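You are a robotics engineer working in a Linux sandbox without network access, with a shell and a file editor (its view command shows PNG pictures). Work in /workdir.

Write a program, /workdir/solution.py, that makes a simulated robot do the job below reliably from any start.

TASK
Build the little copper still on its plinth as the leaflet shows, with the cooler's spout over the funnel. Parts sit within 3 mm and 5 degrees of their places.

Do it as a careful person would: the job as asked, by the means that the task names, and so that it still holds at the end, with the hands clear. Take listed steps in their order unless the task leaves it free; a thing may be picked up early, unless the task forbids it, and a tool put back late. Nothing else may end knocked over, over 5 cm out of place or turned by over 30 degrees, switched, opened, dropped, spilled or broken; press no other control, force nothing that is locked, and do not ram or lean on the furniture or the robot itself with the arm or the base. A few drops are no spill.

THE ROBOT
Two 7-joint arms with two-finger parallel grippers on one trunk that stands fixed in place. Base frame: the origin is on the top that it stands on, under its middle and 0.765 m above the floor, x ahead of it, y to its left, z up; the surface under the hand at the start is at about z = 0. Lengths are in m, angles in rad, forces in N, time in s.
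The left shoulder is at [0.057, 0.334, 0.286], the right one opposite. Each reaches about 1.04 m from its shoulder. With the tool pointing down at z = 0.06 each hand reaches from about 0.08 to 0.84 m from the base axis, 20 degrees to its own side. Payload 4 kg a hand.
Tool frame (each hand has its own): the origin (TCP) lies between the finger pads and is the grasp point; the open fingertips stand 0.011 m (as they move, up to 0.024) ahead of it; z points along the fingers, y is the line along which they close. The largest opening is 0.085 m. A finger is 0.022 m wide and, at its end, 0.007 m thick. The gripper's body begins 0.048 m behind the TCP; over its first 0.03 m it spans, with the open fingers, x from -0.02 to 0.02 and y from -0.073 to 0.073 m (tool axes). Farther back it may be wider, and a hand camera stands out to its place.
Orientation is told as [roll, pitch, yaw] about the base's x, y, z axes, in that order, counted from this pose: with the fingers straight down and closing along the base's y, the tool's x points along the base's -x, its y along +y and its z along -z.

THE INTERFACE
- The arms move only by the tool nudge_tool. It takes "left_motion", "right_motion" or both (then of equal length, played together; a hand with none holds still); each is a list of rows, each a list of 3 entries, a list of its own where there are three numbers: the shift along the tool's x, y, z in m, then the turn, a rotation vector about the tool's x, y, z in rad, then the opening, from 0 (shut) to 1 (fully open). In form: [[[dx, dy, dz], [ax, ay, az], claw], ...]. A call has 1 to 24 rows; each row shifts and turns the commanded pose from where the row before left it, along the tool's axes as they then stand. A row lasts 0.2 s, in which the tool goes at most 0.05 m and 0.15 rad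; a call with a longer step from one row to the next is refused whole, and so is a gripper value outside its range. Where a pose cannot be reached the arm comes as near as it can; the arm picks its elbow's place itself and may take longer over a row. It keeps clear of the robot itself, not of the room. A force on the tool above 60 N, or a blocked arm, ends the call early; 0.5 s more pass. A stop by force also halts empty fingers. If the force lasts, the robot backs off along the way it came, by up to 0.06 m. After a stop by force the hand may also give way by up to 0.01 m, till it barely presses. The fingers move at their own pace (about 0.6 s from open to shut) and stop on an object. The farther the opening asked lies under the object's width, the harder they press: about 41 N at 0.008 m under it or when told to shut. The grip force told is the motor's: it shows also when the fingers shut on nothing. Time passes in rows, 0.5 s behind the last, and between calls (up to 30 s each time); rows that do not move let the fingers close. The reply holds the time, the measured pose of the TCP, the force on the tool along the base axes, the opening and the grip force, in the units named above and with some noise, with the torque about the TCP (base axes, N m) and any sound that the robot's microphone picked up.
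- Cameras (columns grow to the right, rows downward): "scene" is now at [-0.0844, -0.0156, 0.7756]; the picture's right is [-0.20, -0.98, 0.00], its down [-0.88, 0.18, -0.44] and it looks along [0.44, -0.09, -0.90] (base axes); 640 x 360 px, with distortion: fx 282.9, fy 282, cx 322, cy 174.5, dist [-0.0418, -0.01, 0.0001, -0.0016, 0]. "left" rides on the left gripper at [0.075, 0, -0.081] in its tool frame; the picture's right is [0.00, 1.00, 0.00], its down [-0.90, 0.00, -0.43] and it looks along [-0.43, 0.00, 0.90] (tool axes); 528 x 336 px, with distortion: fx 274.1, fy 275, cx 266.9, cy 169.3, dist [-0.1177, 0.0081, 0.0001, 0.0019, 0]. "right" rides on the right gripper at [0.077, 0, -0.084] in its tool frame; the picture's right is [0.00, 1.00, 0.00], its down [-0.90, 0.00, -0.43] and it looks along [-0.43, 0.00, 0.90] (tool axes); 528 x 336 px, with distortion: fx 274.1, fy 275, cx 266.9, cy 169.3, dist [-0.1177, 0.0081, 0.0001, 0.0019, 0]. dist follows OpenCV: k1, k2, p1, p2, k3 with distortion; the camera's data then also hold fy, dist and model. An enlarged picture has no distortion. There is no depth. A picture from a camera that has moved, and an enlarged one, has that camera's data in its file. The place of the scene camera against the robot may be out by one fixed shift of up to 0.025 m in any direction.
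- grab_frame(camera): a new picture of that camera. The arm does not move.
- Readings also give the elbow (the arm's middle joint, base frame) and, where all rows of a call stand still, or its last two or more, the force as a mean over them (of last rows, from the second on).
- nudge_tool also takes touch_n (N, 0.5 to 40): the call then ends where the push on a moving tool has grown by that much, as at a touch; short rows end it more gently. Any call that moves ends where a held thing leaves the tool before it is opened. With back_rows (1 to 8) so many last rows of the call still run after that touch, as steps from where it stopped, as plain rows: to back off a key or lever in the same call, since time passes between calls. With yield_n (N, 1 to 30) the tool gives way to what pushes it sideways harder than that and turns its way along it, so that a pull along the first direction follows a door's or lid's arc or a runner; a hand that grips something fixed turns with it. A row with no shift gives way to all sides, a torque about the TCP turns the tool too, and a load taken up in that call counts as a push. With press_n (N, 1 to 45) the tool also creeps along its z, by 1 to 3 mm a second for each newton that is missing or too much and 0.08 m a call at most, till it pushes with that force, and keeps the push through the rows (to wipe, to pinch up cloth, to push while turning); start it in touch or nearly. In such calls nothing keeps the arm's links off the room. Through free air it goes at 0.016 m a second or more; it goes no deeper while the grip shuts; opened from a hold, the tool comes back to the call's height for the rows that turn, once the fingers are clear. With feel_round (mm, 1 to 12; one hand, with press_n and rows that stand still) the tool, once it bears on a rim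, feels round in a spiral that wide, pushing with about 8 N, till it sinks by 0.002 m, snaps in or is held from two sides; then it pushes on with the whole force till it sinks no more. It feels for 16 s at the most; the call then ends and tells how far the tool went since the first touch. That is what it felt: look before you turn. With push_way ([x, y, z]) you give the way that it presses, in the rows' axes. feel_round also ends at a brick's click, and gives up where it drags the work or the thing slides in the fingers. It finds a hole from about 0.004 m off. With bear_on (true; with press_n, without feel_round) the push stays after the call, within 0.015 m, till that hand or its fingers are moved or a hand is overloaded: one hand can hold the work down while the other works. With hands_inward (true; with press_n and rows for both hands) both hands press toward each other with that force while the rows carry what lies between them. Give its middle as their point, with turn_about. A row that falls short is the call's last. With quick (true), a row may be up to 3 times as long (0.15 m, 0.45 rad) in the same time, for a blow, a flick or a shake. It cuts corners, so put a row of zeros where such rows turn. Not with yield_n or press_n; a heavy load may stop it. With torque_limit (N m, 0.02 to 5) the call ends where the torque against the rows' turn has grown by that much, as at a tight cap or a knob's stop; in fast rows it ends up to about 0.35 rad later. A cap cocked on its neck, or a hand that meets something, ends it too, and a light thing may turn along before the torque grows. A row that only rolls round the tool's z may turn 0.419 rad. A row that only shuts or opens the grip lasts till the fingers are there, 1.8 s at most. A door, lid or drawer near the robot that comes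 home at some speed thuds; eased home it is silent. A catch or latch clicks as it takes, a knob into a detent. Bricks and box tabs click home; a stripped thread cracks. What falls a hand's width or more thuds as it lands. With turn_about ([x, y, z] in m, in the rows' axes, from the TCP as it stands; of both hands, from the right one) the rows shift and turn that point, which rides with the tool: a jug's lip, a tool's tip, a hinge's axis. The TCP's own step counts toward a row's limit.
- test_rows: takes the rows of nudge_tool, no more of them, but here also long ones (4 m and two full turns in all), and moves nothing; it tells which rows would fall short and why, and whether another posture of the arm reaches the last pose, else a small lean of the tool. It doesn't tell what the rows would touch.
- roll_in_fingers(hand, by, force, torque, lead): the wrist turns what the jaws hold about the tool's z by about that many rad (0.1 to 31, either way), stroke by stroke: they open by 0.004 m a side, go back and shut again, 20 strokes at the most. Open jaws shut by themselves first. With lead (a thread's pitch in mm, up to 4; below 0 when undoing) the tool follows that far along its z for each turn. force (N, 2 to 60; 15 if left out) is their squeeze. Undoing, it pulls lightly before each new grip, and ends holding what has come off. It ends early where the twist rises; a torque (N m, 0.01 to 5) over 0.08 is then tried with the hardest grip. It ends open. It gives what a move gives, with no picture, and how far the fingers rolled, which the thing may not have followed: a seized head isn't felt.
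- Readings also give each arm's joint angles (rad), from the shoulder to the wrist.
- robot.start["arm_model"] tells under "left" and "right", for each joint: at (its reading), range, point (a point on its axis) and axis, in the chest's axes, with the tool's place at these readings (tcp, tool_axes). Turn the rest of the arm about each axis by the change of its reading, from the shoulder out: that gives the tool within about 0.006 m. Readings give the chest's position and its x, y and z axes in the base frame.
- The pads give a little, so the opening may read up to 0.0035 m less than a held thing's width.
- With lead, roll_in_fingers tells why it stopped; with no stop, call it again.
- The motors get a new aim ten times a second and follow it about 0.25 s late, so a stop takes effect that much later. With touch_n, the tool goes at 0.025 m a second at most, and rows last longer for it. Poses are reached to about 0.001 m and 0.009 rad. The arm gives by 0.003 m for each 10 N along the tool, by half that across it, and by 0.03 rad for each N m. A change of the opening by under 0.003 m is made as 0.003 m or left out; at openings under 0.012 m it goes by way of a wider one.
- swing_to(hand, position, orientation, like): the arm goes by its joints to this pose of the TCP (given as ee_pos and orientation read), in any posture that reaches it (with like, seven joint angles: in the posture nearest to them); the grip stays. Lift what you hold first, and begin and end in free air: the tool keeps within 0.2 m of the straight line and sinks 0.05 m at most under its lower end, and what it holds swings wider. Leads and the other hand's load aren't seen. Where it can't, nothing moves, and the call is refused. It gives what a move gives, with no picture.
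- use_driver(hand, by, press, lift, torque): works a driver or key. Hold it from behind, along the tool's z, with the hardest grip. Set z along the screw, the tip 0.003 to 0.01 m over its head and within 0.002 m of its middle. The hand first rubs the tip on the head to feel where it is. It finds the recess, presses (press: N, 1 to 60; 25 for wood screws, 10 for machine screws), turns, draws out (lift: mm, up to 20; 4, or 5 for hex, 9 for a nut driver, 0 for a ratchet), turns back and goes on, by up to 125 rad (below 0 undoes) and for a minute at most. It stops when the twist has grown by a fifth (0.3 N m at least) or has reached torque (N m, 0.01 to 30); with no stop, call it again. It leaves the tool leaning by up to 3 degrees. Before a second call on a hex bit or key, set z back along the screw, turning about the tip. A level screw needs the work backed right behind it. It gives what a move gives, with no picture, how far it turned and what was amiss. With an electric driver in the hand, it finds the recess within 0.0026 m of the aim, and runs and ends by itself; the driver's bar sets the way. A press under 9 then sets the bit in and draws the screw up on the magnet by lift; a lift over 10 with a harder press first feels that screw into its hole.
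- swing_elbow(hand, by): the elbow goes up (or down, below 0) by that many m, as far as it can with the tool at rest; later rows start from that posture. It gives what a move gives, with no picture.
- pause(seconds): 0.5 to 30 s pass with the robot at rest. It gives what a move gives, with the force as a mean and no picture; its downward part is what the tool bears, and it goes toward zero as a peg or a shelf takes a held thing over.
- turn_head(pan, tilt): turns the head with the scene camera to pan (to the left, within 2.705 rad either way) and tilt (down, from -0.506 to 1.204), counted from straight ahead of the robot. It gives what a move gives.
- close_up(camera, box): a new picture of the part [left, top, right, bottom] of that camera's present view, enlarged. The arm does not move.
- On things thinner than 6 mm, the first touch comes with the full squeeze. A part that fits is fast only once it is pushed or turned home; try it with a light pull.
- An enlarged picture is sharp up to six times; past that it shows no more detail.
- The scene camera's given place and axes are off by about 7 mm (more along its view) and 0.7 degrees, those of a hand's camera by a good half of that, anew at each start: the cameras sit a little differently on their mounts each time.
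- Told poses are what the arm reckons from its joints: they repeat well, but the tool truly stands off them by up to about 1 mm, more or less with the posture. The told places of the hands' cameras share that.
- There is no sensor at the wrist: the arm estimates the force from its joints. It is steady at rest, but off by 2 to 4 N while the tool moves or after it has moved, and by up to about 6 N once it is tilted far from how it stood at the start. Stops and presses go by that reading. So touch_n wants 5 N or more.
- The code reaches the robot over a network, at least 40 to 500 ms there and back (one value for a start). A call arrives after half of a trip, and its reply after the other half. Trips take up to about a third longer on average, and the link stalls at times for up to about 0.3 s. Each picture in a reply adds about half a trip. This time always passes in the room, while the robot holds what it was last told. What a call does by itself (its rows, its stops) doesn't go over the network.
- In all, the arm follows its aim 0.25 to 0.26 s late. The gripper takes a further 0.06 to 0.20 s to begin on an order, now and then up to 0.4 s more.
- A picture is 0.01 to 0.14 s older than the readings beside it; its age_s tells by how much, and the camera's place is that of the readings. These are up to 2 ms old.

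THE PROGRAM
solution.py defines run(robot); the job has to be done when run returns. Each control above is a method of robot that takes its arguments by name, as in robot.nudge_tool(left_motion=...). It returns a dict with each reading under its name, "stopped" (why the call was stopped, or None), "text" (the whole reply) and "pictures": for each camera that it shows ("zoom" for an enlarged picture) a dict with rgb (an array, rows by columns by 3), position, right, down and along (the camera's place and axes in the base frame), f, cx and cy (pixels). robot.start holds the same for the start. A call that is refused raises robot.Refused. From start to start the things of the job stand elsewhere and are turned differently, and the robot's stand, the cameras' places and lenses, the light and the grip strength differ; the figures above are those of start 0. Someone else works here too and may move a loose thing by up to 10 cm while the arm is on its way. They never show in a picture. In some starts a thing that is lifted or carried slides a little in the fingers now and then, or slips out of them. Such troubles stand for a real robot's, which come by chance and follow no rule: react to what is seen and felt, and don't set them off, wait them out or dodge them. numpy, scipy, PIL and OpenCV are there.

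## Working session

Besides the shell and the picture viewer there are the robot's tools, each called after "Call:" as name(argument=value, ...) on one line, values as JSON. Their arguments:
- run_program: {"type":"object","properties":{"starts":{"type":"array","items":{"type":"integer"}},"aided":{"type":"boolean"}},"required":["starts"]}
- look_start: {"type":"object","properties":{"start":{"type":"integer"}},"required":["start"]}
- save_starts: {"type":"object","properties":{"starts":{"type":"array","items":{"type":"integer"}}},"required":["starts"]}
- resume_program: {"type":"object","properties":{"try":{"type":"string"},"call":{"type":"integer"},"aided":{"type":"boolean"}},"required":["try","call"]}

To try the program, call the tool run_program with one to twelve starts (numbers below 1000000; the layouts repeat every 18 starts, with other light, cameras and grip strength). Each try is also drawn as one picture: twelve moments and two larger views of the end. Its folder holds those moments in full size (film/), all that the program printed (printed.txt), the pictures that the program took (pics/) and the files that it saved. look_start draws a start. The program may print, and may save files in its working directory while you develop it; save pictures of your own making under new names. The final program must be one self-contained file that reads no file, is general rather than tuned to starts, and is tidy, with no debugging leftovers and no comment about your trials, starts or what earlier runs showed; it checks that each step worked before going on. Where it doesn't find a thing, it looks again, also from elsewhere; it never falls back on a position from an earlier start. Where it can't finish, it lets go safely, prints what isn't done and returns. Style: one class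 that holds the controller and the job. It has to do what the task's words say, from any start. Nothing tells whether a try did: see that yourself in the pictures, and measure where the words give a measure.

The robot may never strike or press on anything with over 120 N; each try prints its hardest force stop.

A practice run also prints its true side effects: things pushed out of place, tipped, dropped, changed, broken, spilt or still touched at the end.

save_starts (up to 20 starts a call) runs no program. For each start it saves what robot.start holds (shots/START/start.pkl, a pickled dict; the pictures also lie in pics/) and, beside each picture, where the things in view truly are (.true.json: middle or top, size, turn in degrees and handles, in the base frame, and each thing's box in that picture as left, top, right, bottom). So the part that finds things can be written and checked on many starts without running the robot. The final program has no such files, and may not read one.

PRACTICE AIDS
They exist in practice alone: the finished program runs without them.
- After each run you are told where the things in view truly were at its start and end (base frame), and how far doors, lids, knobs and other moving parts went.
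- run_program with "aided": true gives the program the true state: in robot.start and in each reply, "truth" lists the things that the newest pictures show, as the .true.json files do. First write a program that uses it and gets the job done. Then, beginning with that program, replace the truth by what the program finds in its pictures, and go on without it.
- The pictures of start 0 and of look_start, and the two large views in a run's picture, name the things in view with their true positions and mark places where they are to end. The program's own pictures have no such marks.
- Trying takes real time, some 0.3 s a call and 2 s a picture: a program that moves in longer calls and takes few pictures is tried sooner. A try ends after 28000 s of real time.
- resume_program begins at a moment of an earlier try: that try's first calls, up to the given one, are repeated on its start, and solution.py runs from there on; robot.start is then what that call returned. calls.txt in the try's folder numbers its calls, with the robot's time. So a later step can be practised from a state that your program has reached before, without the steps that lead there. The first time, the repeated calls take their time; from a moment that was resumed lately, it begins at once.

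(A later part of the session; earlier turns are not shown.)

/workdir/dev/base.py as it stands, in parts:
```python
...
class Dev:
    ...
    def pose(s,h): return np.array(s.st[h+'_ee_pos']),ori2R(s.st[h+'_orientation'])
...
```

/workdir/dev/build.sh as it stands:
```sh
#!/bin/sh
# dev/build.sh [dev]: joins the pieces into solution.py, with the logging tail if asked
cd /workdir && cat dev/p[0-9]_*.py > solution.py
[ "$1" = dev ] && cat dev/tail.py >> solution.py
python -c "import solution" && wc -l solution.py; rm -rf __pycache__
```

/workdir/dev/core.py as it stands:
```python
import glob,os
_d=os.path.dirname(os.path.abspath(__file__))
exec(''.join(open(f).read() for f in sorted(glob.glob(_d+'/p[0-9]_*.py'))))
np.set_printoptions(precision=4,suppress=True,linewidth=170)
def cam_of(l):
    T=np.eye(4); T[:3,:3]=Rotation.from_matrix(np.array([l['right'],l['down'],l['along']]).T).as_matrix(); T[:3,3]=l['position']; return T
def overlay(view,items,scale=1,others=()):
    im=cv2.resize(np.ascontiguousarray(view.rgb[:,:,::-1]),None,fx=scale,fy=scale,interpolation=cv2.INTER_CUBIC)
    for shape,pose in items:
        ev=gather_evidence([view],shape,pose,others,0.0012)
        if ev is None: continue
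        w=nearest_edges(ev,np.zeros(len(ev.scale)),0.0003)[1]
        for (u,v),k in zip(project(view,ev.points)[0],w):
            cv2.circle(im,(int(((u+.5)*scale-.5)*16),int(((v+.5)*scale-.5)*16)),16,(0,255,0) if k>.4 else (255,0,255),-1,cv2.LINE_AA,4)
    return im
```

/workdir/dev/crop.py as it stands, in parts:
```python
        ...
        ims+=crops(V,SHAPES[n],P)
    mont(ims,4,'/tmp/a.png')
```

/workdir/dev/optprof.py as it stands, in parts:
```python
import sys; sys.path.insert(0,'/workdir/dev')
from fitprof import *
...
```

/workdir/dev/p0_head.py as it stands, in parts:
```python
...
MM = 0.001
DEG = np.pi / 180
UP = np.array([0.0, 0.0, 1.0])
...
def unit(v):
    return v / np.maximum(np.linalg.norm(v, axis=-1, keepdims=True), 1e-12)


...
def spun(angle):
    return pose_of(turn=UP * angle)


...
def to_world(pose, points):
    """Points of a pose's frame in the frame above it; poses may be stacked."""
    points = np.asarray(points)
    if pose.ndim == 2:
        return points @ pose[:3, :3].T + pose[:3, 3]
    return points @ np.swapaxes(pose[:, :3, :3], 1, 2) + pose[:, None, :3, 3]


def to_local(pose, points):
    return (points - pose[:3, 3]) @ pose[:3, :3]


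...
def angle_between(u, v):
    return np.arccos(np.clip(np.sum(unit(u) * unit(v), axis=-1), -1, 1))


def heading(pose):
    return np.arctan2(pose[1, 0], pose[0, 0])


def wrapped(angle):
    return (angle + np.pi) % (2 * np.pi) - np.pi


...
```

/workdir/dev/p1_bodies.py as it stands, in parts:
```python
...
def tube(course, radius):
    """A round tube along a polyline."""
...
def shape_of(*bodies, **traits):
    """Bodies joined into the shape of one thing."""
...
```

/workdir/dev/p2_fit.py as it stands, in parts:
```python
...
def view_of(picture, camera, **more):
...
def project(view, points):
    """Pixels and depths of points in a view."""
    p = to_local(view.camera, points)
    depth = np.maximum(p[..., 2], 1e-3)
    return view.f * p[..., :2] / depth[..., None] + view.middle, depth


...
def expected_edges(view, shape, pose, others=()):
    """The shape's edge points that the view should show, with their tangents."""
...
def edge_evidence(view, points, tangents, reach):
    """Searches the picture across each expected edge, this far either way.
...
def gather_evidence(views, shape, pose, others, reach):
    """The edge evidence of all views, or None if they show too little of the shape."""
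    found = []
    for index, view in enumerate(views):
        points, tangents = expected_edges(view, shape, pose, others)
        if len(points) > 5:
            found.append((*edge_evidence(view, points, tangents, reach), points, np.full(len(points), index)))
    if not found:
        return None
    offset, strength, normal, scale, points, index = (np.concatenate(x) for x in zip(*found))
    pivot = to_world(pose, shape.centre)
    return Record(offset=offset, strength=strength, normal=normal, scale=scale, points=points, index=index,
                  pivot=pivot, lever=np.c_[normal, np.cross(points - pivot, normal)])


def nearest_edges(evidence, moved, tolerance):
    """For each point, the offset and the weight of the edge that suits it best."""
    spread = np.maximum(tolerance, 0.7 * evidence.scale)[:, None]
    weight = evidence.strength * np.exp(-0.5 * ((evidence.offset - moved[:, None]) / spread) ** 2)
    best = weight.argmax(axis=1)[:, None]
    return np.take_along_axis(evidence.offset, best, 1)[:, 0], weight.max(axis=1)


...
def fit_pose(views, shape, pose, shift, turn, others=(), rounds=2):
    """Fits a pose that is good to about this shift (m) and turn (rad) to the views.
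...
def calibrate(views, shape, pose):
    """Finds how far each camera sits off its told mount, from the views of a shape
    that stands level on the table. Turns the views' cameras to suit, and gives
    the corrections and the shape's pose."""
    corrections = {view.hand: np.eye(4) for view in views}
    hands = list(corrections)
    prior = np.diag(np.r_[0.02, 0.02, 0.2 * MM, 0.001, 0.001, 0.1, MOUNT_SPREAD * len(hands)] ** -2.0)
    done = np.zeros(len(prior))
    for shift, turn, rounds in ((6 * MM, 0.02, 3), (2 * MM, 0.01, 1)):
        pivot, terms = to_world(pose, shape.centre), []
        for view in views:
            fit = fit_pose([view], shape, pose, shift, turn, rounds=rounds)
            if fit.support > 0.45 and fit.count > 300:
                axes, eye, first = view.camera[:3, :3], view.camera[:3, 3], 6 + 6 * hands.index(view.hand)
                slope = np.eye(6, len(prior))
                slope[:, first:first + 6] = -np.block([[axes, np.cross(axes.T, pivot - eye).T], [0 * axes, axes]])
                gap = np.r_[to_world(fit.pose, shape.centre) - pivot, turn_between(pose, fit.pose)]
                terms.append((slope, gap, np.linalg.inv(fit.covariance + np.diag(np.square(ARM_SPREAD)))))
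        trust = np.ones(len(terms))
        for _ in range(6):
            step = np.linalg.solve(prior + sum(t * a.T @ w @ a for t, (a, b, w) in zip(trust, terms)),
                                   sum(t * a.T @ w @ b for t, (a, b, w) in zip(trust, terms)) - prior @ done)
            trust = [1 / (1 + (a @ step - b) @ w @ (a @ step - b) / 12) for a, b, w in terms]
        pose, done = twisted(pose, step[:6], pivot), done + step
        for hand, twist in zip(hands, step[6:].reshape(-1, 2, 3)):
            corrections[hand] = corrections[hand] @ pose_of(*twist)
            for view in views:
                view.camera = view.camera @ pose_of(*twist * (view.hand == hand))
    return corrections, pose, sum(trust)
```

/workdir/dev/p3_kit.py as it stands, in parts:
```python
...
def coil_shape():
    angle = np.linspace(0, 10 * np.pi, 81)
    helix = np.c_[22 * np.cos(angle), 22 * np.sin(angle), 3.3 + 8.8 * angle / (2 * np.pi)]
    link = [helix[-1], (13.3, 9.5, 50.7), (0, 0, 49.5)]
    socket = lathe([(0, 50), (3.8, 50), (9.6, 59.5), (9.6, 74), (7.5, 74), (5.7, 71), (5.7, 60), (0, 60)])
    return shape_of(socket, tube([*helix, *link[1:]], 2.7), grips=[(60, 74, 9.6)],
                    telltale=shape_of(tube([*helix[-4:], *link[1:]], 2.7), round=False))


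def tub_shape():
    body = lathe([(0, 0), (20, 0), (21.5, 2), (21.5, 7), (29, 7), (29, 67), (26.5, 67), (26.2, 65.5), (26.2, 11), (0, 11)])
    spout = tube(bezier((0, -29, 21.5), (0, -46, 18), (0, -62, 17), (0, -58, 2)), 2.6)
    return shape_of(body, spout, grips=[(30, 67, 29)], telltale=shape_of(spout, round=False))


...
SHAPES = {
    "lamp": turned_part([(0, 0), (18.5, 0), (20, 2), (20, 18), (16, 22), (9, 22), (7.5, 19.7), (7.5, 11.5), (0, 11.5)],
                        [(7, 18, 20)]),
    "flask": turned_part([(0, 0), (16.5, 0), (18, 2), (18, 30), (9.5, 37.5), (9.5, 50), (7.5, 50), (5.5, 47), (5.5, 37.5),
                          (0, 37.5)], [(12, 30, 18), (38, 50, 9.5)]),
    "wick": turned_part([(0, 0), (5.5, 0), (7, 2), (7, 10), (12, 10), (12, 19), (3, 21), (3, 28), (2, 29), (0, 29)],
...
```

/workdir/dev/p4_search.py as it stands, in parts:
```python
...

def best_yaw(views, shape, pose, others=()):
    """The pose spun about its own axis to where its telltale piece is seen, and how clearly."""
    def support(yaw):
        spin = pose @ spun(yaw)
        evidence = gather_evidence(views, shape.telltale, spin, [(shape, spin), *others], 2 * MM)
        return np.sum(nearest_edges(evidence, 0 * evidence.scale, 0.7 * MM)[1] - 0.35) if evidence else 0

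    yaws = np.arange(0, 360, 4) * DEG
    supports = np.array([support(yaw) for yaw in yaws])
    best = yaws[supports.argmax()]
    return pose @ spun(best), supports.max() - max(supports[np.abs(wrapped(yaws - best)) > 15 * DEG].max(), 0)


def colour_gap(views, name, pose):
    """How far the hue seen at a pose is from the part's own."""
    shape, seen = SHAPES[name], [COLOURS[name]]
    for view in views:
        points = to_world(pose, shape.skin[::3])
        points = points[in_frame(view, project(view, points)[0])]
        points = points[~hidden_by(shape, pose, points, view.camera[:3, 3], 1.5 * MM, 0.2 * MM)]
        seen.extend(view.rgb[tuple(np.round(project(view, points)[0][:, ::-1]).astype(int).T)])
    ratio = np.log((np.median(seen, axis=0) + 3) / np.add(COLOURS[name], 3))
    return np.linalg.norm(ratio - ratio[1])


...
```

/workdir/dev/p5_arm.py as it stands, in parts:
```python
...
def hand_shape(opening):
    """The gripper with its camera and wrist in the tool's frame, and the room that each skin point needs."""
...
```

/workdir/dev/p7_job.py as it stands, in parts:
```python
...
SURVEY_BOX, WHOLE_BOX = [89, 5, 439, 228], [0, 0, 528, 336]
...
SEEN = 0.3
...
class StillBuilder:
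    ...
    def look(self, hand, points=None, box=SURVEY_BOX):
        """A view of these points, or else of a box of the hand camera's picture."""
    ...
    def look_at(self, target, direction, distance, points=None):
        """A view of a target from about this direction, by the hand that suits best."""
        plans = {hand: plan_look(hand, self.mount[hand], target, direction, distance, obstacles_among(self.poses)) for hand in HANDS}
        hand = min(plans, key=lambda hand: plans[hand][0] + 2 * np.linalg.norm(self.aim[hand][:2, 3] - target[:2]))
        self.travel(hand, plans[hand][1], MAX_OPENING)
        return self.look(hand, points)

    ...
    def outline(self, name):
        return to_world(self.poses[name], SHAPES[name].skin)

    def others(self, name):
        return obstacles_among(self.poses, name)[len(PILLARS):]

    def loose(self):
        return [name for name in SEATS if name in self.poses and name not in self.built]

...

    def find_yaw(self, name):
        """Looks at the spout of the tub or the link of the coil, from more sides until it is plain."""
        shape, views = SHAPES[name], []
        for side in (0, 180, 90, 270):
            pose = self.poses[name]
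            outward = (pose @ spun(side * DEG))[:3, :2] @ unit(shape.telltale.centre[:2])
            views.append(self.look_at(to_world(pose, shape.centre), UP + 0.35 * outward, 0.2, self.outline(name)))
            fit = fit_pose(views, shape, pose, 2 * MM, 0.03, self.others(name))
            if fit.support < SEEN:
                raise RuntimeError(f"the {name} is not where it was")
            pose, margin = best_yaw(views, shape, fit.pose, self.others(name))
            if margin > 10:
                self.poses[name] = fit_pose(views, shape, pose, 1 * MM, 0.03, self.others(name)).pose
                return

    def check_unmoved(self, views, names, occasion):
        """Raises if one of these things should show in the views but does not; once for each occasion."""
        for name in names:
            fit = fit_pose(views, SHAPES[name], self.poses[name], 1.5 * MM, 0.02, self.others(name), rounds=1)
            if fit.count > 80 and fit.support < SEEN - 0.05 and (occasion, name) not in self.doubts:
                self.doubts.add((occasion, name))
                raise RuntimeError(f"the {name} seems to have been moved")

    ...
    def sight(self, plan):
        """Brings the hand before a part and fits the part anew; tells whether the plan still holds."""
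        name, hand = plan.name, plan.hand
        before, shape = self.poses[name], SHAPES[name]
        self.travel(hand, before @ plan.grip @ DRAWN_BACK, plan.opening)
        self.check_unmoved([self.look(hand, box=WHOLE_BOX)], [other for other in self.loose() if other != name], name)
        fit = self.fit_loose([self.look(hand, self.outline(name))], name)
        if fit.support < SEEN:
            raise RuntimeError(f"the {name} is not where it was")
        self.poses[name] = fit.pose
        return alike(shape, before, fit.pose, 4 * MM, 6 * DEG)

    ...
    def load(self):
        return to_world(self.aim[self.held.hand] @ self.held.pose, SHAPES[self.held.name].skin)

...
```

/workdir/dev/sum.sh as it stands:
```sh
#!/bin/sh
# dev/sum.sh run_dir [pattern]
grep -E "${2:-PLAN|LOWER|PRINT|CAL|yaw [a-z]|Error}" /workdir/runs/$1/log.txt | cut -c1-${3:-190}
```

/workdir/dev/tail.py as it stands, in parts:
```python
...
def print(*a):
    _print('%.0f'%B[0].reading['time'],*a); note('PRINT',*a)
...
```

View /workdir/runs/013_start10/film.png

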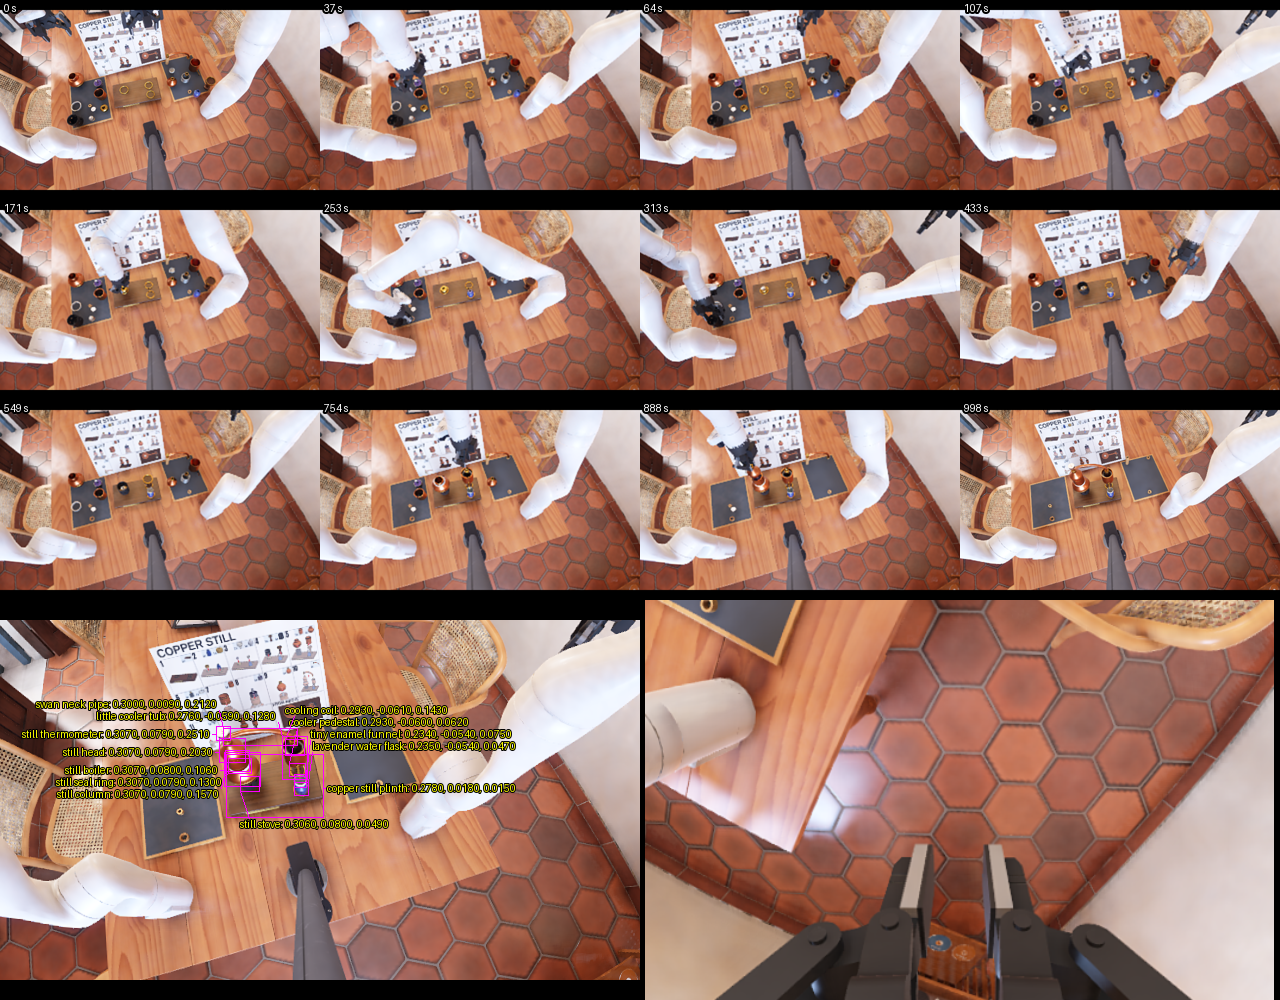

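```bash
cd /workdir
cp solution.py dev/solution_013_dev.txt; dev/sum.sh 013_start10 "PLAN|LOWER|PRINT| yaw (tub|coil)|Error|unmoved" 260 | sed -e 's/tilt [0-9]* yaw .*//' | cut -c1-240
```

```text
 106.5 c50 PLAN lamp right cost 1.7 w 40 open 56 lean 0>0 goal [306.57  80.2   21.97] real 199
 153.1 c55  unmoved wick 0.67/124, stove 0.58/296, column 0.62/407, basket 0.51/179, head 0.39/15, thermometer 0.74/90
 173.9 c73  LOWER lamp above -0.4 lateral [0.75 0.3 ] F [-0.1  2.6  1.7] truth d [-0.23  1.25 -0.41] 
 177.3 c77 PLAN flask left cost 1.3 w 36 open 52 lean 15>15 goal [234.36 -53.66  21.99] real 266
 198.6 c82  unmoved pedestal 0.61/211, tub 0.54/245, coil 0.61/600
 219.9 c100  LOWER flask above -0.3 lateral [ 0.21 -0.14] F [ 1.5  0.  -0.1] truth d [ 1.23 -0.89 -0.24] 
 223.5 c104 PLAN wick right cost 3.9 w 24 open 40 lean 0>0 goal [306.62  79.2   34.01] real 319
 244.8 c109  unmoved stove 0.50/236, seal 0.65/373, column 0.64/155, thermometer 0.68/90
 265.6 c127  LOWER wick above -0.3 lateral [0.68 0.7 ] F [ 2.5 -0.1  1.9] truth d [ 1.26  0.69 -0.8 ] 
 269.3 c131 PLAN funnel right cost 0.5 w 32 open 48 lean 0>0 goal [235.   -53.68  60.11] real 367
 273.8 c133  unmoved tub 0.48/323, coil 0.58/451, head 0.49/153, pipe 0.56/221
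 295.0 c151  LOWER funnel above -0.5 lateral [-0.22 -0.01] F [ 0.  -0.7  0.6] truth d [-0.07  0.42 -0.87] 
 298.7 c155 PLAN stove left cost 0.9 w 58 open 74 lean 30>30 goal [306.84  79.59  21.93] real 407
 309.6 c158  unmoved seal 0.61/343, thermometer 0.81/98
 332.2 c176  LOWER stove above 0.1 lateral [ 0.34 -0.04] F [-0.2  1.6  0. ] truth d [-0.31 -0.64 -0.51] 
 335.7 c180 PLAN pedestal right cost 1.0 w 52 open 68 lean 30>30 goal [292.19 -59.89  22.13] real 451
 348.5 c184  unmoved tub 0.58/307, seal 0.19/21, coil 0.43/768, column 0.29/119, basket 0.34/114, head 0.40/234, thermometer 0.22/137
 348.5 c184 PRINT the thermometer seems to have been moved
 421.5 c221 PLAN pedestal right cost 1.0 w 52 open 68 lean 30>30 goal [292.37 -59.84  22.06] real 533
 432.7 c223  unmoved tub 0.59/312, seal 0.29/24, coil 0.43/762, column 0.30/119, basket 0.17/95, head 0.40/237, thermometer 0.31/131
 432.7 c223 PRINT the basket seems to have been moved
 505.1 c259 PLAN pedestal right cost 1.0 w 52 open 68 lean 30>30 goal [292.3  -59.63  21.97] real 615
 516.6 c261  unmoved tub 0.64/140, coil 0.46/719, head 0.46/187
 538.4 c279  LOWER pedestal above -0.3 lateral [0.37 0.2 ] F [-0.1  0.3  1.5] truth d [-1.    0.41 -0.29] 
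 542.0 c283 PLAN boiler left cost 0.0 w 46 open 62 lean 0>0 goal [307.53  79.31  68.04] real 667
 556.8 c287  unmoved seal 0.62/364, column 0.55/37, basket 0.43/365, thermometer 0.67/114
 576.7 c304  LOWER boiler above 0.6 lateral [ 0.38 -0.41] F [-0.1  0.  -2.8] truth d [-0.24 -0.84  0.16] 
 590.5 c311  yaw tub [-0.3  -0.37  0.3 ] [ 0.13 -0.34  0.06] -75.8 truth d [-0.36 -1.28 -0.21] 
 590.5 c311 PLAN tub right cost 0.1 w 58 open 74 lean 0>0 goal [292.59 -60.11  94.99] real 727
 601.1 c313  unmoved coil 0.46/589, head 0.48/51, pipe 0.51/189
 622.2 c330  LOWER tub above -0.4 lateral [-0.5   0.76] F [ 0.  -0.5 -0.2] truth d [ 0.05  0.17 -0.91] 
 631.3 c336  yaw tub [-0.03  0.07 -0.35] [0.29 0.05 0.06] -96.6 truth d [ 0.15 -0.05 -0.88] 
 631.3 c336 PLAN seal left cost 4.4 w 56 open 72 lean 15>15 goal [306.93  79.13 125.54] real 776
 643.6 c340  unmoved column 0.66/310, basket 0.60/131, thermometer 0.72/92
 665.8 c358  LOWER seal above -0.5 lateral [ 0.24 -0.45] F [ 0.3  0.1 -0.4] truth d [-0.02 -1.08 -0.45] 
 681.3 c367  yaw coil [0.3  0.14 0.44] [-0.22  0.06 -0.65] -91.0 truth d [-0.02 -1.15  0.13] 
 681.3 c367 PLAN coil right cost 0.8 w 19 open 35 lean 15>15 goal [292.23 -60.83 105.98] real 835
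 701.2 c371  unmoved head 0.51/266, pipe 0.53/94
 725.7 c389  LOWER coil above -1.0 lateral [0.1  1.03] F [-0.1 -1.1  1.7] truth d [-0.58  0.62 -0.67] 
 747.6 c400  yaw coil [-0.41 -0.15 -0.68] [-0.08  0.93 -3.34] -99.2 truth d [-0.61 -0.97 -0.32] 
 747.6 c400 PLAN coil right cost 0.4 w 19 open 35 lean 0>0 goal [292.15 -61.05 106.04] real 913
 753.8 c402  unmoved head 0.32/165, pipe 0.37/337
 776.8 c420  LOWER coil above -0.9 lateral [0.27 0.49] F [ 1.3 -1.3  0.2] truth d [-0.31 -0.02 -0.52] 
 797.5 c430  yaw coil [ 0.39 -0.51 -0.73] [-0.38 -0.24 -0.76] -97.2 truth d [-0.63 -1.28 -0.33] 
 797.5 c430 PLAN column left cost 0.2 w 54 open 70 lean 0>0 goal [306.72  79.43 134.54] real 977
 809.9 c433  unmoved basket 0.63/389, thermometer 0.68/95
 829.7 c451  LOWER column above -0.3 lateral [0.66 0.04] F [ 0.   0.7 -0.2] truth d [ 0.44 -0.55  0.25] 
 833.1 c455 PLAN basket left cost 0.8 w 12 open 28 lean 0>0 goal [307.43  79.54 143.04] real 1022
 837.9 c457  unmoved thermometer 0.72/43
 859.7 c475  LOWER basket above -0.0 lateral [ 0.24 -0.2 ] F [0.2 1.  0.4] truth d [ 0.18 -0.82 -0.48] 
 863.2 c479 PLAN head right cost 0.3 w 19 open 35 lean 0>0 goal [307.13  79.53 173.54] real 1063
 874.4 c482  unmoved pipe 0.46/281
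 896.0 c499  LOWER head above -0.9 lateral [-0.07  0.39] F [-0.5 -1.3  0.5] truth d [-0.42  0.73 -0.89] 
 899.5 c503 PLAN pipe right cost 0.2 w 11 open 27 lean 6>6 goal [299.9    8.21 169.31] real 1115
 909.3 c505  unmoved 
 930.7 c523  LOWER pipe above -0.8 lateral [0.05 0.35] F [ 0.6 -0.4  1.8] truth d [ 0.66  0.51 -1.4 ] 
 934.2 c527 PLAN thermometer left cost 1.0 w 26 open 42 lean 15>15 goal [306.39  77.55 239.31] real 1159
 947.7 c531  unmoved 
 969.9 c549  LOWER thermometer above -0.2 lateral [0.92 0.21] F [ 1.7  0.9 -1.6] truth d [ 1.25 -0.75 -0.38] 
 987.9 c558  unmoved flask 0.60/263, funnel 0.56/332, stove 0.71/124, pedestal 0.52/388, boiler 0.65/480, tub 0.64/813, seal 0.60/260, coil 0.45/697, column 0.50/372, head 0.48/434, pipe 0.47/676, thermometer 0.65/201
 998.0 c560 PRINT The still is built.
```

```bash
cd /workdir && for r in 013_start10 013_start0; do dev/sum.sh $r " (yaw|held|standing|loose|LOWER) (coil|tub|pipe)|PLAN (coil|tub|pipe)" 200 | sed -e 's/truth d/T/'; echo; done; python - <<'E'
import pickle,numpy as np
for run in ('013_start10','013_start0'):
    L=pickle.load(open(f'runs/{run}/log.pkl','rb'))
    last={}
    for i,p in enumerate(L['pics']):
        for k,t in p['truth'].items():
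            c=np.array(t['centre'])
            if k in last and np.linalg.norm(c-last[k][0])>0.004 and k in p['poses'] and k not in p['built'] and c[2]<0.06 and abs(c[1])>0.12:
                print(run,i,p['time'],k,last[k],c)
            last[k]=(c,p['time'])
E
```

```text
 421.5 c221  loose tub sup 0.52 n 2382 [ 0.03 -0.05  0.  ] [-0.01 -0.01 -0.27] tilt 0.0 T [-0.15 -0.92 -0.5 ] tilt 0 yaw -76.0
 421.5 c221  loose coil sup 0.52 n 3356 [0.01 0.09 0.  ] [-0.01 -0.   -0.04] tilt 0.0 T [-0.28 -1.26 -0.31] tilt 0 yaw -91.0
 421.5 c221  loose pipe sup 0.43 n 1477 [ 0.21  0.17 -0.  ] [ 0.    0.   -0.05] tilt 0.0 T [ 0.21 -0.75 -0.98] tilt 0 yaw -91.0
 505.1 c259  loose tub sup 0.54 n 2212 [ 0.08  0.01 -0.  ] [-0.    0.01  0.16] tilt 0.0 T [-0.07 -0.91 -0.51] tilt 0 yaw -76.0
 505.1 c259  loose coil sup 0.49 n 3551 [-0.04 -0.03 -0.  ] [ 0.   -0.    0.83] tilt 0.0 T [-0.32 -1.28 -0.31] tilt 0 yaw -91.0
 505.1 c259  loose pipe sup 0.45 n 1789 [-0.08 -0.25  0.  ] [-0.01 -0.    0.11] tilt 0.0 T [ 0.14 -1.   -0.98] tilt 0 yaw -91.0
 590.5 c311  yaw tub [-0.3  -0.37  0.3 ] [ 0.13 -0.34  0.06] -75.8 T [-0.36 -1.28 -0.21] tilt 0 yaw -76.0
 590.5 c311 PLAN tub right cost 0.1 w 58 open 74 lean 0>0 goal [292.59 -60.11  94.99] real 727
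 601.1 c314  loose tub sup 0.64 n 453 [ 0.01  0.36 -0.29] [-0.13  0.33  0.14] tilt 0.0 T [-0.35 -0.92 -0.5 ] tilt 0 yaw -76.0
 610.9 c321  held tub sup 0.67 n 394 [ 0.48 -0.84  0.25] [-0.37 -0.07 -0.14] T [-0.32 -1.37  0.02] tilt 0 yaw -76.0
 616.9 c326  held tub sup 0.62 n 394 [0.13 0.01 0.04] [ 0.03  0.11 -0.01] T [-0.7  -0.41 -0.27] tilt 0 yaw -96.0
 622.2 c330  LOWER tub above -0.4 lateral [-0.5   0.76] F [ 0.  -0.5 -0.2] T [ 0.05  0.17 -0.91] tilt 0 yaw -97.0
 625.7 c334  standing tub sup 0.62 n 448 [ 0.14 -1.29 -0.  ] [-0.16 -0.12 -0.83] T [ 0.19 -0.11 -0.54] tilt 0 yaw -97.0
 631.3 c336  yaw tub [-0.03  0.07 -0.35] [0.29 0.05 0.06] -96.6 T [ 0.15 -0.05 -0.88] tilt 0 yaw -97.0
 681.3 c367  yaw coil [0.3  0.14 0.44] [-0.22  0.06 -0.65] -91.0 T [-0.02 -1.15  0.13] tilt 0 yaw -91.0
 681.3 c367 PLAN coil right cost 0.8 w 19 open 35 lean 15>15 goal [292.23 -60.83 105.98] real 835
 701.2 c372  loose coil sup 0.49 n 611 [-0.94 -0.26 -0.45] [ 0.21 -0.05  0.93] tilt 0.0 T [-0.96 -1.4  -0.32] tilt 0 yaw -91.0
 711.4 c379  held coil sup 0.55 n 600 [ 1.22 -0.8   0.33] [-0.37  0.86  0.1 ] T [-1.37 -0.55 -0.7 ] tilt 0 yaw -91.0
 717.1 c384  standing tub sup 0.60 n 751 [-0.14  0.04 -0.  ] [-0.29 -0.18 -0.49] T [ 0.1   0.06 -0.52] tilt 0 yaw -97.0
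 717.1 c384  held coil sup 0.52 n 598 [ 0.01 -0.17 -0.14] [ 0.02  0.09 -0.01] T [-1.43 -0.65 -0.52] tilt 1 yaw -97.0
 725.7 c389  LOWER coil above -1.0 lateral [0.1  1.03] F [-0.1 -1.1  1.7] T [-0.58  0.62 -0.67] tilt 0 yaw -97.0
 729.1 c393  standing coil sup 0.49 n 392 [ 0.38 -1.44 -0.  ] [ 0.1  -0.46 -0.1 ] T [-0.2  -0.82  0.35] tilt 0 yaw -98.0
 747.6 c400  yaw coil [-0.41 -0.15 -0.68] [-0.08  0.93 -3.34] -99.2 T [-0.61 -0.97 -0.32] tilt 0 yaw -98.0
 747.6 c400 PLAN coil right cost 0.4 w 19 open 35 lean 0>0 goal [292.15 -61.05 106.04] real 913
 753.8 c403  loose coil sup 0.50 n 422 [ 0.04  0.04 -0.27] [ 0.5  -0.99 -2.97] tilt 1.0 T [-0.56 -0.93 -0.6 ] tilt 0 yaw -98.0
 764.0 c410  held coil sup 0.58 n 509 [ 0.97 -1.13  0.38] [-0.12  0.25 -0.02] T [-1.   -1.26 -0.66] tilt 0 yaw -98.0
 768.2 c415  standing tub sup 0.59 n 803 [ 0.42 -0.14 -0.  ] [ 0.08 -0.17  0.12] T [ 0.52 -0.08 -0.52] tilt 0 yaw -97.0
 768.2 c415  held coil sup 0.55 n 503 [ 0.13 -0.04 -0.14] [-0.12 -0.26  0.03] T [-0.79 -0.87 -0.09] tilt 1 yaw -92.0
 776.8 c420  LOWER coil above -0.9 lateral [0.27 0.49] F [ 1.3 -1.3  0.2] T [-0.31 -0.02 -0.52] tilt 1 yaw -92.0
 780.3 c424  standing coil sup 0.44 n 437 [-0.72 -0.75 -0.  ] [ 0.14 -0.24 -0.5 ] T [-1.03 -0.76  0.4 ] tilt 0 yaw -92.0
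 797.5 c430  yaw coil [ 0.39 -0.51 -0.73] [-0.38 -0.24 -0.76] -97.2 T [-0.63 -1.28 -0.33] tilt 0 yaw -92.0
 899.5 c503 PLAN pipe right cost 0.2 w 11 open 27 lean 6>6 goal [299.9    8.21 169.31] real 1115
 909.3 c506  loose pipe sup 0.53 n 298 [-0.25  0.1  -0.  ] [ 0.01 -0.   -0.27] tilt 0.0 T [-0.11 -0.9  -0.98] tilt 0 yaw -91.0
 918.1 c513  held pipe sup 0.55 n 193 [ 0.13 -0.5   0.25] [-0.36 -0.33 -0.53] T [-0.01 -0.62 -1.06] tilt 1 yaw -91.0
 924.4 c518  standing coil sup 0.32 n 91 [ 0.1   0.06 -0.  ] [-0.    0.    0.02] T [-0.24 -1.42  0.4 ] tilt 0 yaw -92.0
 924.4 c518  held pipe sup 0.52 n 196 [ 0.04 -0.09 -0.02] [ 0.   -0.09  0.19] T [ 0.04 -0.74 -1.78] tilt 1 yaw -96.0
 930.7 c523  LOWER pipe above -0.8 lateral [0.05 0.35] F [ 0.6 -0.4  1.8] T [ 0.66  0.51 -1.4 ] tilt 1 yaw -96.0
 934.2 c527  standing pipe sup 0.51 n 297 [-0.32 -0.56  0.  ] [ 0.1   0.14 -0.42] T [ 0.34 -1.05 -0.67] tilt 0 yaw -96.0
 963.2 c544  standing pipe sup 0.52 n 437 [0.59 0.59 0.  ] [ 0.03  0.01 -0.33] T [ 0.76 -0.48 -0.67] tilt 0 yaw -96.0

 515.6 c236  yaw tub [0.06 0.1  0.09] [-0.09 -0.1  -0.47] -76.0 T [-0.28 -0.68 -0.42] tilt 0 yaw -76.0
 515.6 c236 PLAN tub right cost 0.1 w 58 open 74 lean 0>0 goal [305.03 -57.52  95.02] real 627
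 527.9 c239  loose tub sup 0.64 n 442 [ 0.13  0.13 -0.08] [0.09 0.11 0.08] tilt 0.0 T [-0.16 -0.55 -0.5 ] tilt 0 yaw -76.0
 540.7 c246  held tub sup 0.72 n 398 [ 0.85 -0.88  0.52] [ 0.13  0.06 -0.2 ] T [-0.38 -1.21 -0.6 ] tilt 1 yaw -76.0
 548.9 c251  held tub sup 0.72 n 397 [ 0.13 -0.1   0.02] [-0.27 -0.02 -0.03] T [-0.24 -0.86 -0.3 ] tilt 1 yaw -90.0
 556.1 c255  LOWER tub above -0.3 lateral [0.36 1.19] F [ 0.9 -1.5  0.7] T [ 0.5   1.41 -0.83] tilt 0 yaw -91.0
 560.9 c259  standing tub sup 0.67 n 442 [-0.48 -2.02  0.  ] [-0.05  0.12 -0.18] T [ 0.02 -0.61 -0.52] tilt 0 yaw -90.0
 567.7 c261  yaw tub [-0.02  0.01  0.01] [ 0.08  0.06 -0.11] -90.3 T [ 0.  -0.6 -0.5] tilt 0 yaw -90.0
 629.4 c292  yaw coil [-1.01  0.35  0.43] [  0.01   0.31 139.46] 172.2 T [-1.16 -0.58  0.1 ] tilt 0 yaw 172.0
 629.4 c292 PLAN coil right cost 0.8 w 19 open 35 lean 15>15 goal [305.07 -58.69 106.02] real 757
 649.7 c297  loose coil sup 0.56 n 612 [ 0.87  0.02 -0.07] [ 0.31 -1.06 -0.68] tilt 1.0 T [-0.29 -0.56  0.04] tilt 0 yaw 172.0
 662.2 c304  held coil sup 0.64 n 595 [ 1.38 -1.37  0.73] [ 0.48 -1.13 -0.11] T [-0.04  0.02 -1.12] tilt 1 yaw 173.0
 671.4 c309  standing tub sup 0.66 n 836 [-0.42  0.23 -0.  ] [-0.02  0.05  0.12] T [-0.45 -0.39 -0.48] tilt 0 yaw -90.0
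 671.4 c309  held coil sup 0.58 n 588 [-0.95 -0.12 -0.57] [ 0.17  0.08 -0.02] T [-0.01 -2.03  0.04] tilt 0 yaw -89.0
 682.5 c314  LOWER coil above -0.8 lateral [0.24 0.13] F [ 1.7 -0.4  0.8] T [-1.32 -0.73 -0.43] tilt 0 yaw -89.0
 687.0 c318  standing coil sup 0.55 n 393 [ 0.44  0.46 -0.  ] [ 0.59 -0.11 -0.1 ] T [-0.88 -0.26  0.32] tilt 0 yaw -89.0
 695.3 c322  yaw coil [ 0.2  -0.51 -0.63] [-0.12  0.35 -0.34] -90.3 T [-0.68 -0.78 -0.31] tilt 0 yaw -89.0
 828.3 c395 PLAN pipe right cost 0.2 w 11 open 27 lean 6>6 goal [304.1   11.61 169.22] real 1013
 839.1 c398  loose pipe sup 0.58 n 298 [ 0.26 -0.13  0.01] [ 0.02  0.   -0.21] tilt 0.0 T [ 0.07 -1.46 -0.98] tilt 0 yaw -91.0
 851.0 c405  held pipe sup 0.62 n 203 [ 0.87 -0.49  0.2 ] [-0.29 -0.48 -0.33] T [ 0.68 -1.67 -1.55] tilt 1 yaw -91.0
 859.4 c410  standing coil sup 0.45 n 50 [-0.04  0.56 -0.  ] [0.   0.01 0.03] T [-0.9   0.03  0.32] tilt 0 yaw -89.0
 859.4 c410  held pipe sup 0.55 n 195 [0.18 0.18 0.07] [ 0.13 -0.06  0.22] T [ 1.11 -1.1  -1.31] tilt 1 yaw -90.0
 867.8 c415  LOWER pipe above -0.5 lateral [0.11 0.16] F [ 1.1 -0.3  1.9] T [ 1.01 -0.18 -1.19] tilt 1 yaw -89.0
 872.4 c419  standing pipe sup 0.55 n 298 [ 0.34 -0.97 -0.  ] [ 0.09 -0.06 -0.04] T [ 0.35 -1.15 -0.77] tilt 0 yaw -90.0
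 907.9 c436  standing pipe sup 0.57 n 335 [-0.93  0.49  0.  ] [ 0.02 -0.16 -0.59] T [-0.6  -0.9  -0.76] tilt 0 yaw -90.0
```

```bash
cd /workdir && cat > dev/logv.py <<'E'
import pickle,sys,os
sys.path.insert(0,os.path.dirname(os.path.abspath(__file__)))
from core import *
def load(run): return pickle.load(open(f'/workdir/runs/{run}/log.pkl','rb'))
def view(p):
    rgb=cv2.imdecode(p['jpg'],1)
    width=round(max(p['width'],0),3)
    fingers=[(f,p['tool'],-1.0*MM) for f in hand_shape(width).fingers]
    ld=[(SHAPES[p['held']['name']],p['tool']@p['held']['pose'],-2*MM)] if p['held'] and p['held']['hand']==p['hand'] else []
    return view_of(dict(rgb=rgb,f=p['f'],cx=p['middle'][0],cy=p['middle'][1]),p['camera'],hand=p['hand'],tool=p['tool'],fingers=fingers,blockers=fingers+ld)
def others_of(poses,name): return [(SHAPES[k],v) for k,v in poses.items() if k!=name]
def sheet(ims,cols,path):
    h=max(i.shape[0] for i in ims); w=max(i.shape[1] for i in ims); rows=-(-len(ims)//cols)
    out=np.zeros((rows*h,cols*w,3),np.uint8)
    for k,i in enumerate(ims): out[k//cols*h:k//cols*h+i.shape[0],k%cols*w:k%cols*w+i.shape[1]]=i
    cv2.imwrite(path,out)
def crop(im,v,pts,scale,pad=15):
    px=project(v,pts)[0]; lo=np.clip(px.min(0)-pad,0,v.size)*scale; hi=np.clip(px.max(0)+pad,0,v.size)*scale
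    return im[int(lo[1]):int(hi[1]),int(lo[0]):int(hi[0])]
E
grep -n "look" runs/013_start10/log.txt | awk '$2>665 && $2<800' | cut -c1-60 | tr '\n' ';'; python - <<'E'
import sys; sys.path.insert(0,'/workdir/dev')
from logv import *
L=load('013_start10'); ims=[]
for i,p in enumerate(L['pics']):
    if 670<p['time']<800 and 'coil' in p['poses'] and p['f']>450:
        v=view(p); P=p['poses']['coil']
        im=cv2.resize(np.ascontiguousarray(v.rgb[:,:,::-1]),None,fx=1.5,fy=1.5,interpolation=cv2.INTER_CUBIC)
        c=crop(im,v,to_world(P,SHAPES['coil'].skin),1.5,25)[:330,:320].copy(); cv2.putText(c,str(i),(5,15),0,0.5,(0,255,0)); ims.append(c)
sheet(ims,4,'/tmp/a.png')
E
```

```text
443: 669.3 c362   look l #105 f 579;446: 673.7 c364   look l #106 f 570;448: 681.3 c367   look l #107 f 570;453: 701.2 c371   look r #108 f 212;455: 701.2 c372   look r #109 f 576;463: 711.4 c379   look r #110 f 555;467: 715.9 c382   look r #111 f 304;469: 717.1 c384   look r #112 f 389;481: 729.1 c393   look r #113 f 577;484: 736.9 c396   look r #114 f 570;486: 742.8 c398   look r #115 f 570;488: 747.6 c400   look r #116 f 569;492: 753.8 c402   look r #117 f 212;494: 753.8 c403   look r #118 f 578;502: 764.0 c410   look r #119 f 578;506: 767.0 c413   look r #120 f 396;508: 768.2 c415   look r #121 f 517;520: 780.3 c424   look r #122 f 578;523: 786.7 c426   look r #123 f 570;525: 792.7 c428   look r #124 f 569;527: 797.5 c430   look r #125 f 569;
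```

View /tmp/a.png

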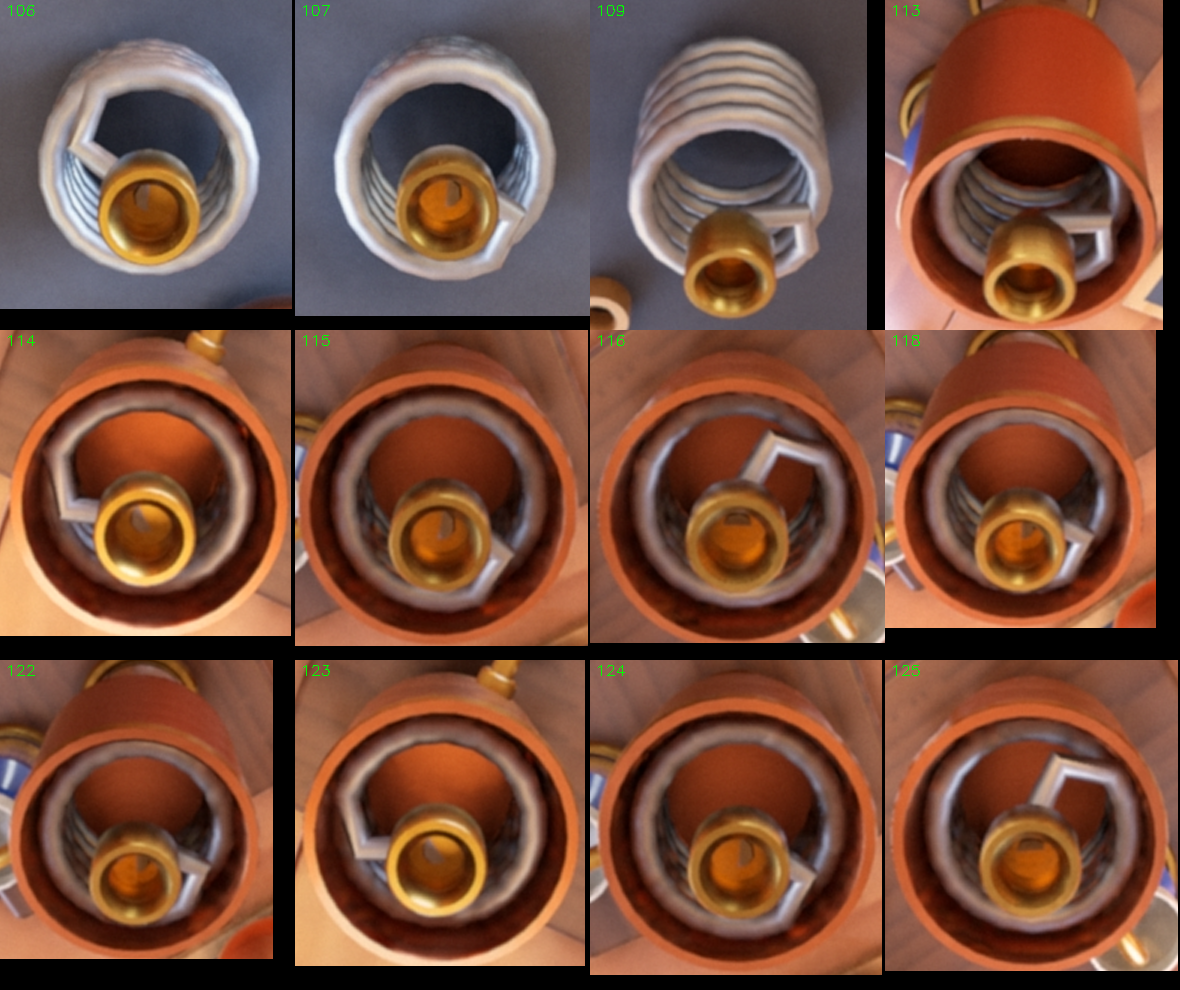

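```bash
cd /workdir && export OMP_NUM_THREADS=1 OPENBLAS_NUM_THREADS=1 && python - <<'E'
p='dev/p2_fit.py'; s=open(p).read()
s=s.replace('''    pivot = to_world(pose, shape.centre)
    return Record(offset=offset, strength=strength, normal=normal, scale=scale, points=points, index=index,
                  pivot=pivot, lever=np.c_[normal, np.cross(points - pivot, normal)])
''','''    pivot = to_world(pose, shape.centre)
    arm = np.cross(points - pivot, normal)
    if shape.telltale:  # its spin is read from that piece alone
        arm -= np.outer(arm @ pose[:3, 2], pose[:3, 2])
    return Record(offset=offset, strength=strength, scale=scale, pivot=pivot, lever=np.c_[normal, arm])
''')
s=s.replace('''    for index, view in enumerate(views):
        points, tangents = expected_edges(view, shape, pose, others)
        if len(points) > 5:
            found.append((*edge_evidence(view, points, tangents, reach), points, np.full(len(points), index)))
''','''    for view in views:
        points, tangents = expected_edges(view, shape, pose, others)
        if len(points) > 5:
            found.append((*edge_evidence(view, points, tangents, reach), points))
''')
s=s.replace("offset, strength, normal, scale, points, index = (","offset, strength, normal, scale, points = (")
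open(p,'w').write(s)
p='dev/p3_kit.py'; s=open(p).read()
s=s.replace("telltale=shape_of(tube([*helix[-4:], *link[1:]], 2.7), round=False))","telltale=shape_of(tube(link, 2.7)))")
s=s.replace("telltale=shape_of(spout, round=False))","telltale=shape_of(spout))")
open(p,'w').write(s)
p='dev/p4_search.py'; s=open(p).read()
old=s[s.index("def best_yaw"):s.index("def colour_gap")]
s=s.replace(old,'''def best_yaw(views, shape, pose, others=()):
    """The pose spun about its own axis to where its telltale piece is seen, and how clearly."""
    def support(yaw):
        spin = pose @ spun(yaw)
        evidence = gather_evidence(views, shape.telltale, spin, [(shape, spin), *others], 2 * MM)
        return np.sum(nearest_edges(evidence, 0 * evidence.scale, 0.7 * MM)[1] - 0.35) if evidence else 0

    yaws = np.arange(0, 360, 4) * DEG
    supports = np.array([support(yaw) for yaw in yaws])
    rival = max(supports[np.abs(wrapped(yaws - yaws[supports.argmax()])) > 15 * DEG].max(), 0)
    yaws = yaws[supports.argmax()] + np.arange(-6, 6.1, 0.25) * DEG
    supports = ndimage.gaussian_filter1d([support(yaw) for yaw in yaws], 3)
    return pose @ spun(yaws[supports.argmax()]), supports.max() - rival


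''')
open(p,'w').write(s)
p='dev/core.py'; s=open(p).read()
s=s.replace("project(view,ev.points)[0]","project(view,expected_edges(view,shape,pose,others)[0])[0]")
open(p,'w').write(s)
E
cat > /tmp/t.py <<'E'
import sys; sys.path.insert(0,'/workdir/dev')
from logv import *
import time
for run in ('013_start10','013_start0'):
    L=load(run)
    for i,p in enumerate(L['pics']):
        if p['f']<500 or p['held']: continue
        for name in ('coil','tub'):
            if name not in p['poses']: continue
            sh=SHAPES[name]; P=p['poses'][name]
            v=view(p); px,d=project(v,to_world(P,sh.centre))
            if np.linalg.norm(px-v.size/2)>40 or (name=='tub' and 'tub' in p['built']): continue
            oth=others_of(p['poses'],name)
            t=time.process_time(); fit=fit_pose([v],sh,P,2*MM,0.03,oth); Q,m=best_yaw([v],sh,fit.pose,oth)
            eye=to_local(Q,v.camera[:3,3]); 
            print(run,i,name,'sup %.2f margin %.1f yaw %.1f truth %.0f  eye az %.0f polar %.0f  t %.1f'%(fit.support,m,heading(Q)/DEG,p['truth'][name]['yaw'],np.arctan2(eye[1],eye[0])/DEG,angle_between(eye-sh.centre,UP)/DEG,time.process_time()-t))
E
python /tmp/t.py
```

```text
013_start10 92 tub sup 0.66 margin 11.9 yaw -75.9 truth -76  eye az -132 polar 14  t 0.3
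013_start10 94 tub sup 0.65 margin 7.3 yaw -75.8 truth -76  eye az 149 polar 24  t 0.3
013_start10 98 tub sup 0.59 margin 5.6 yaw -96.9 truth -97  eye az 148 polar 25  t 0.2
013_start10 99 tub sup 0.71 margin 10.2 yaw -96.4 truth -97  eye az -86 polar 14  t 0.2
013_start10 106 coil sup 0.56 margin 5.6 yaw -90.9 truth -91  eye az -27 polar 15  t 0.3
013_start10 107 coil sup 0.52 margin 2.9 yaw -91.9 truth -91  eye az 155 polar 14  t 0.3
013_start10 109 coil sup 0.52 margin 3.1 yaw -91.3 truth -91  eye az 119 polar 34  t 0.3
013_start10 113 coil sup 0.51 margin 3.3 yaw -105.5 truth -98  eye az 128 polar 36  t 0.3
013_start10 114 coil sup 0.39 margin 2.1 yaw -102.1 truth -98  eye az -67 polar 13  t 0.2
013_start10 115 coil sup 0.43 margin 4.2 yaw -102.1 truth -98  eye az 159 polar 15  t 0.2
013_start10 116 coil sup 0.45 margin 5.1 yaw -97.9 truth -98  eye az 57 polar 14  t 0.2
013_start10 118 coil sup 0.47 margin 3.6 yaw -103.2 truth -98  eye az 152 polar 22  t 0.2
013_start10 122 coil sup 0.46 margin 3.1 yaw -92.7 truth -92  eye az 144 polar 22  t 0.2
013_start10 123 coil sup 0.48 margin 1.0 yaw -94.4 truth -92  eye az -68 polar 15  t 0.2
013_start10 124 coil sup 0.46 margin 3.7 yaw -95.2 truth -92  eye az 153 polar 14  t 0.2
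013_start10 125 coil sup 0.46 margin 5.7 yaw -91.2 truth -92  eye az 50 polar 15  t 0.2
013_start0 62 tub sup 0.66 margin 12.2 yaw -75.5 truth -76  eye az -132 polar 14  t 0.2
013_start0 64 tub sup 0.65 margin 2.9 yaw -75.7 truth -76  eye az 135 polar 24  t 0.2
013_start0 68 tub sup 0.67 margin 0.7 yaw -89.5 truth -90  eye az 133 polar 24  t 0.2
013_start0 69 tub sup 0.73 margin 9.8 yaw -89.9 truth -90  eye az -90 polar 14  t 0.2
013_start0 76 coil sup 0.49 margin 3.1 yaw 171.2 truth 172  eye az -172 polar 14  t 0.3
013_start0 77 coil sup 0.49 margin 9.7 yaw 172.5 truth 172  eye az 8 polar 14  t 0.3
013_start0 79 coil sup 0.55 margin 1.3 yaw 88.5 truth 172  eye az -80 polar 33  t 0.3
013_start0 83 coil sup 0.55 margin 0.6 yaw 129.4 truth -89  eye az -23 polar 33  t 0.3
013_start0 84 coil sup 0.52 margin 5.0 yaw -87.4 truth -89  eye az -11 polar 17  t 0.3
013_start0 85 coil sup 0.53 margin 7.8 yaw -93.4 truth -89  eye az 151 polar 14  t 0.3
```

```bash
cd /workdir && python - <<'E'
p='dev/p7_job.py'; s=open(p).read()
old=s[s.index("    def find_yaw"):s.index("    def check_unmoved")]
s=s.replace(old,'''    def find_yaw(self, name):
        """Seeks the spout of the tub or the link of the coil, and reads the part's spin from that side."""
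        shape, side = SHAPES[name], 0
        outward = unit(shape.telltale.centre[:2])
        for _ in range(5):
            pose = self.poses[name]
            view = self.look_at(to_world(pose, shape.centre), UP + 0.35 * (pose @ spun(side))[:3, :2] @ outward, 0.2, self.outline(name))
            fit = fit_pose([view], shape, pose, 2 * MM, 0.03, self.others(name))
            if fit.support < SEEN:
                raise RuntimeError(f"the {name} is not where it was")
            pose, margin = best_yaw([view], shape, fit.pose, self.others(name))
            if margin < 2.5:
                side += 120 * DEG
                continue
            self.poses[name], side = pose, 0
            if pose[2, 2] < 0.8 or angle_between(to_local(pose, view.camera[:3, 3])[:2], outward) < 50 * DEG:
                return

''')
s=s.replace('''        self.check_unmoved([self.look(hand, box=WHOLE_BOX)], [other for other in self.loose() if other != name], name)
''','''        neighbours = [other for other in self.loose() if 0 < np.linalg.norm((self.poses[other] - before)[:2, 3]) < 0.18]
        self.check_unmoved([self.look(hand, box=WHOLE_BOX)], neighbours, name)
''')
open(p,'w').write(s)
E
dev/build.sh dev
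```

```text
1702 solution.py
```

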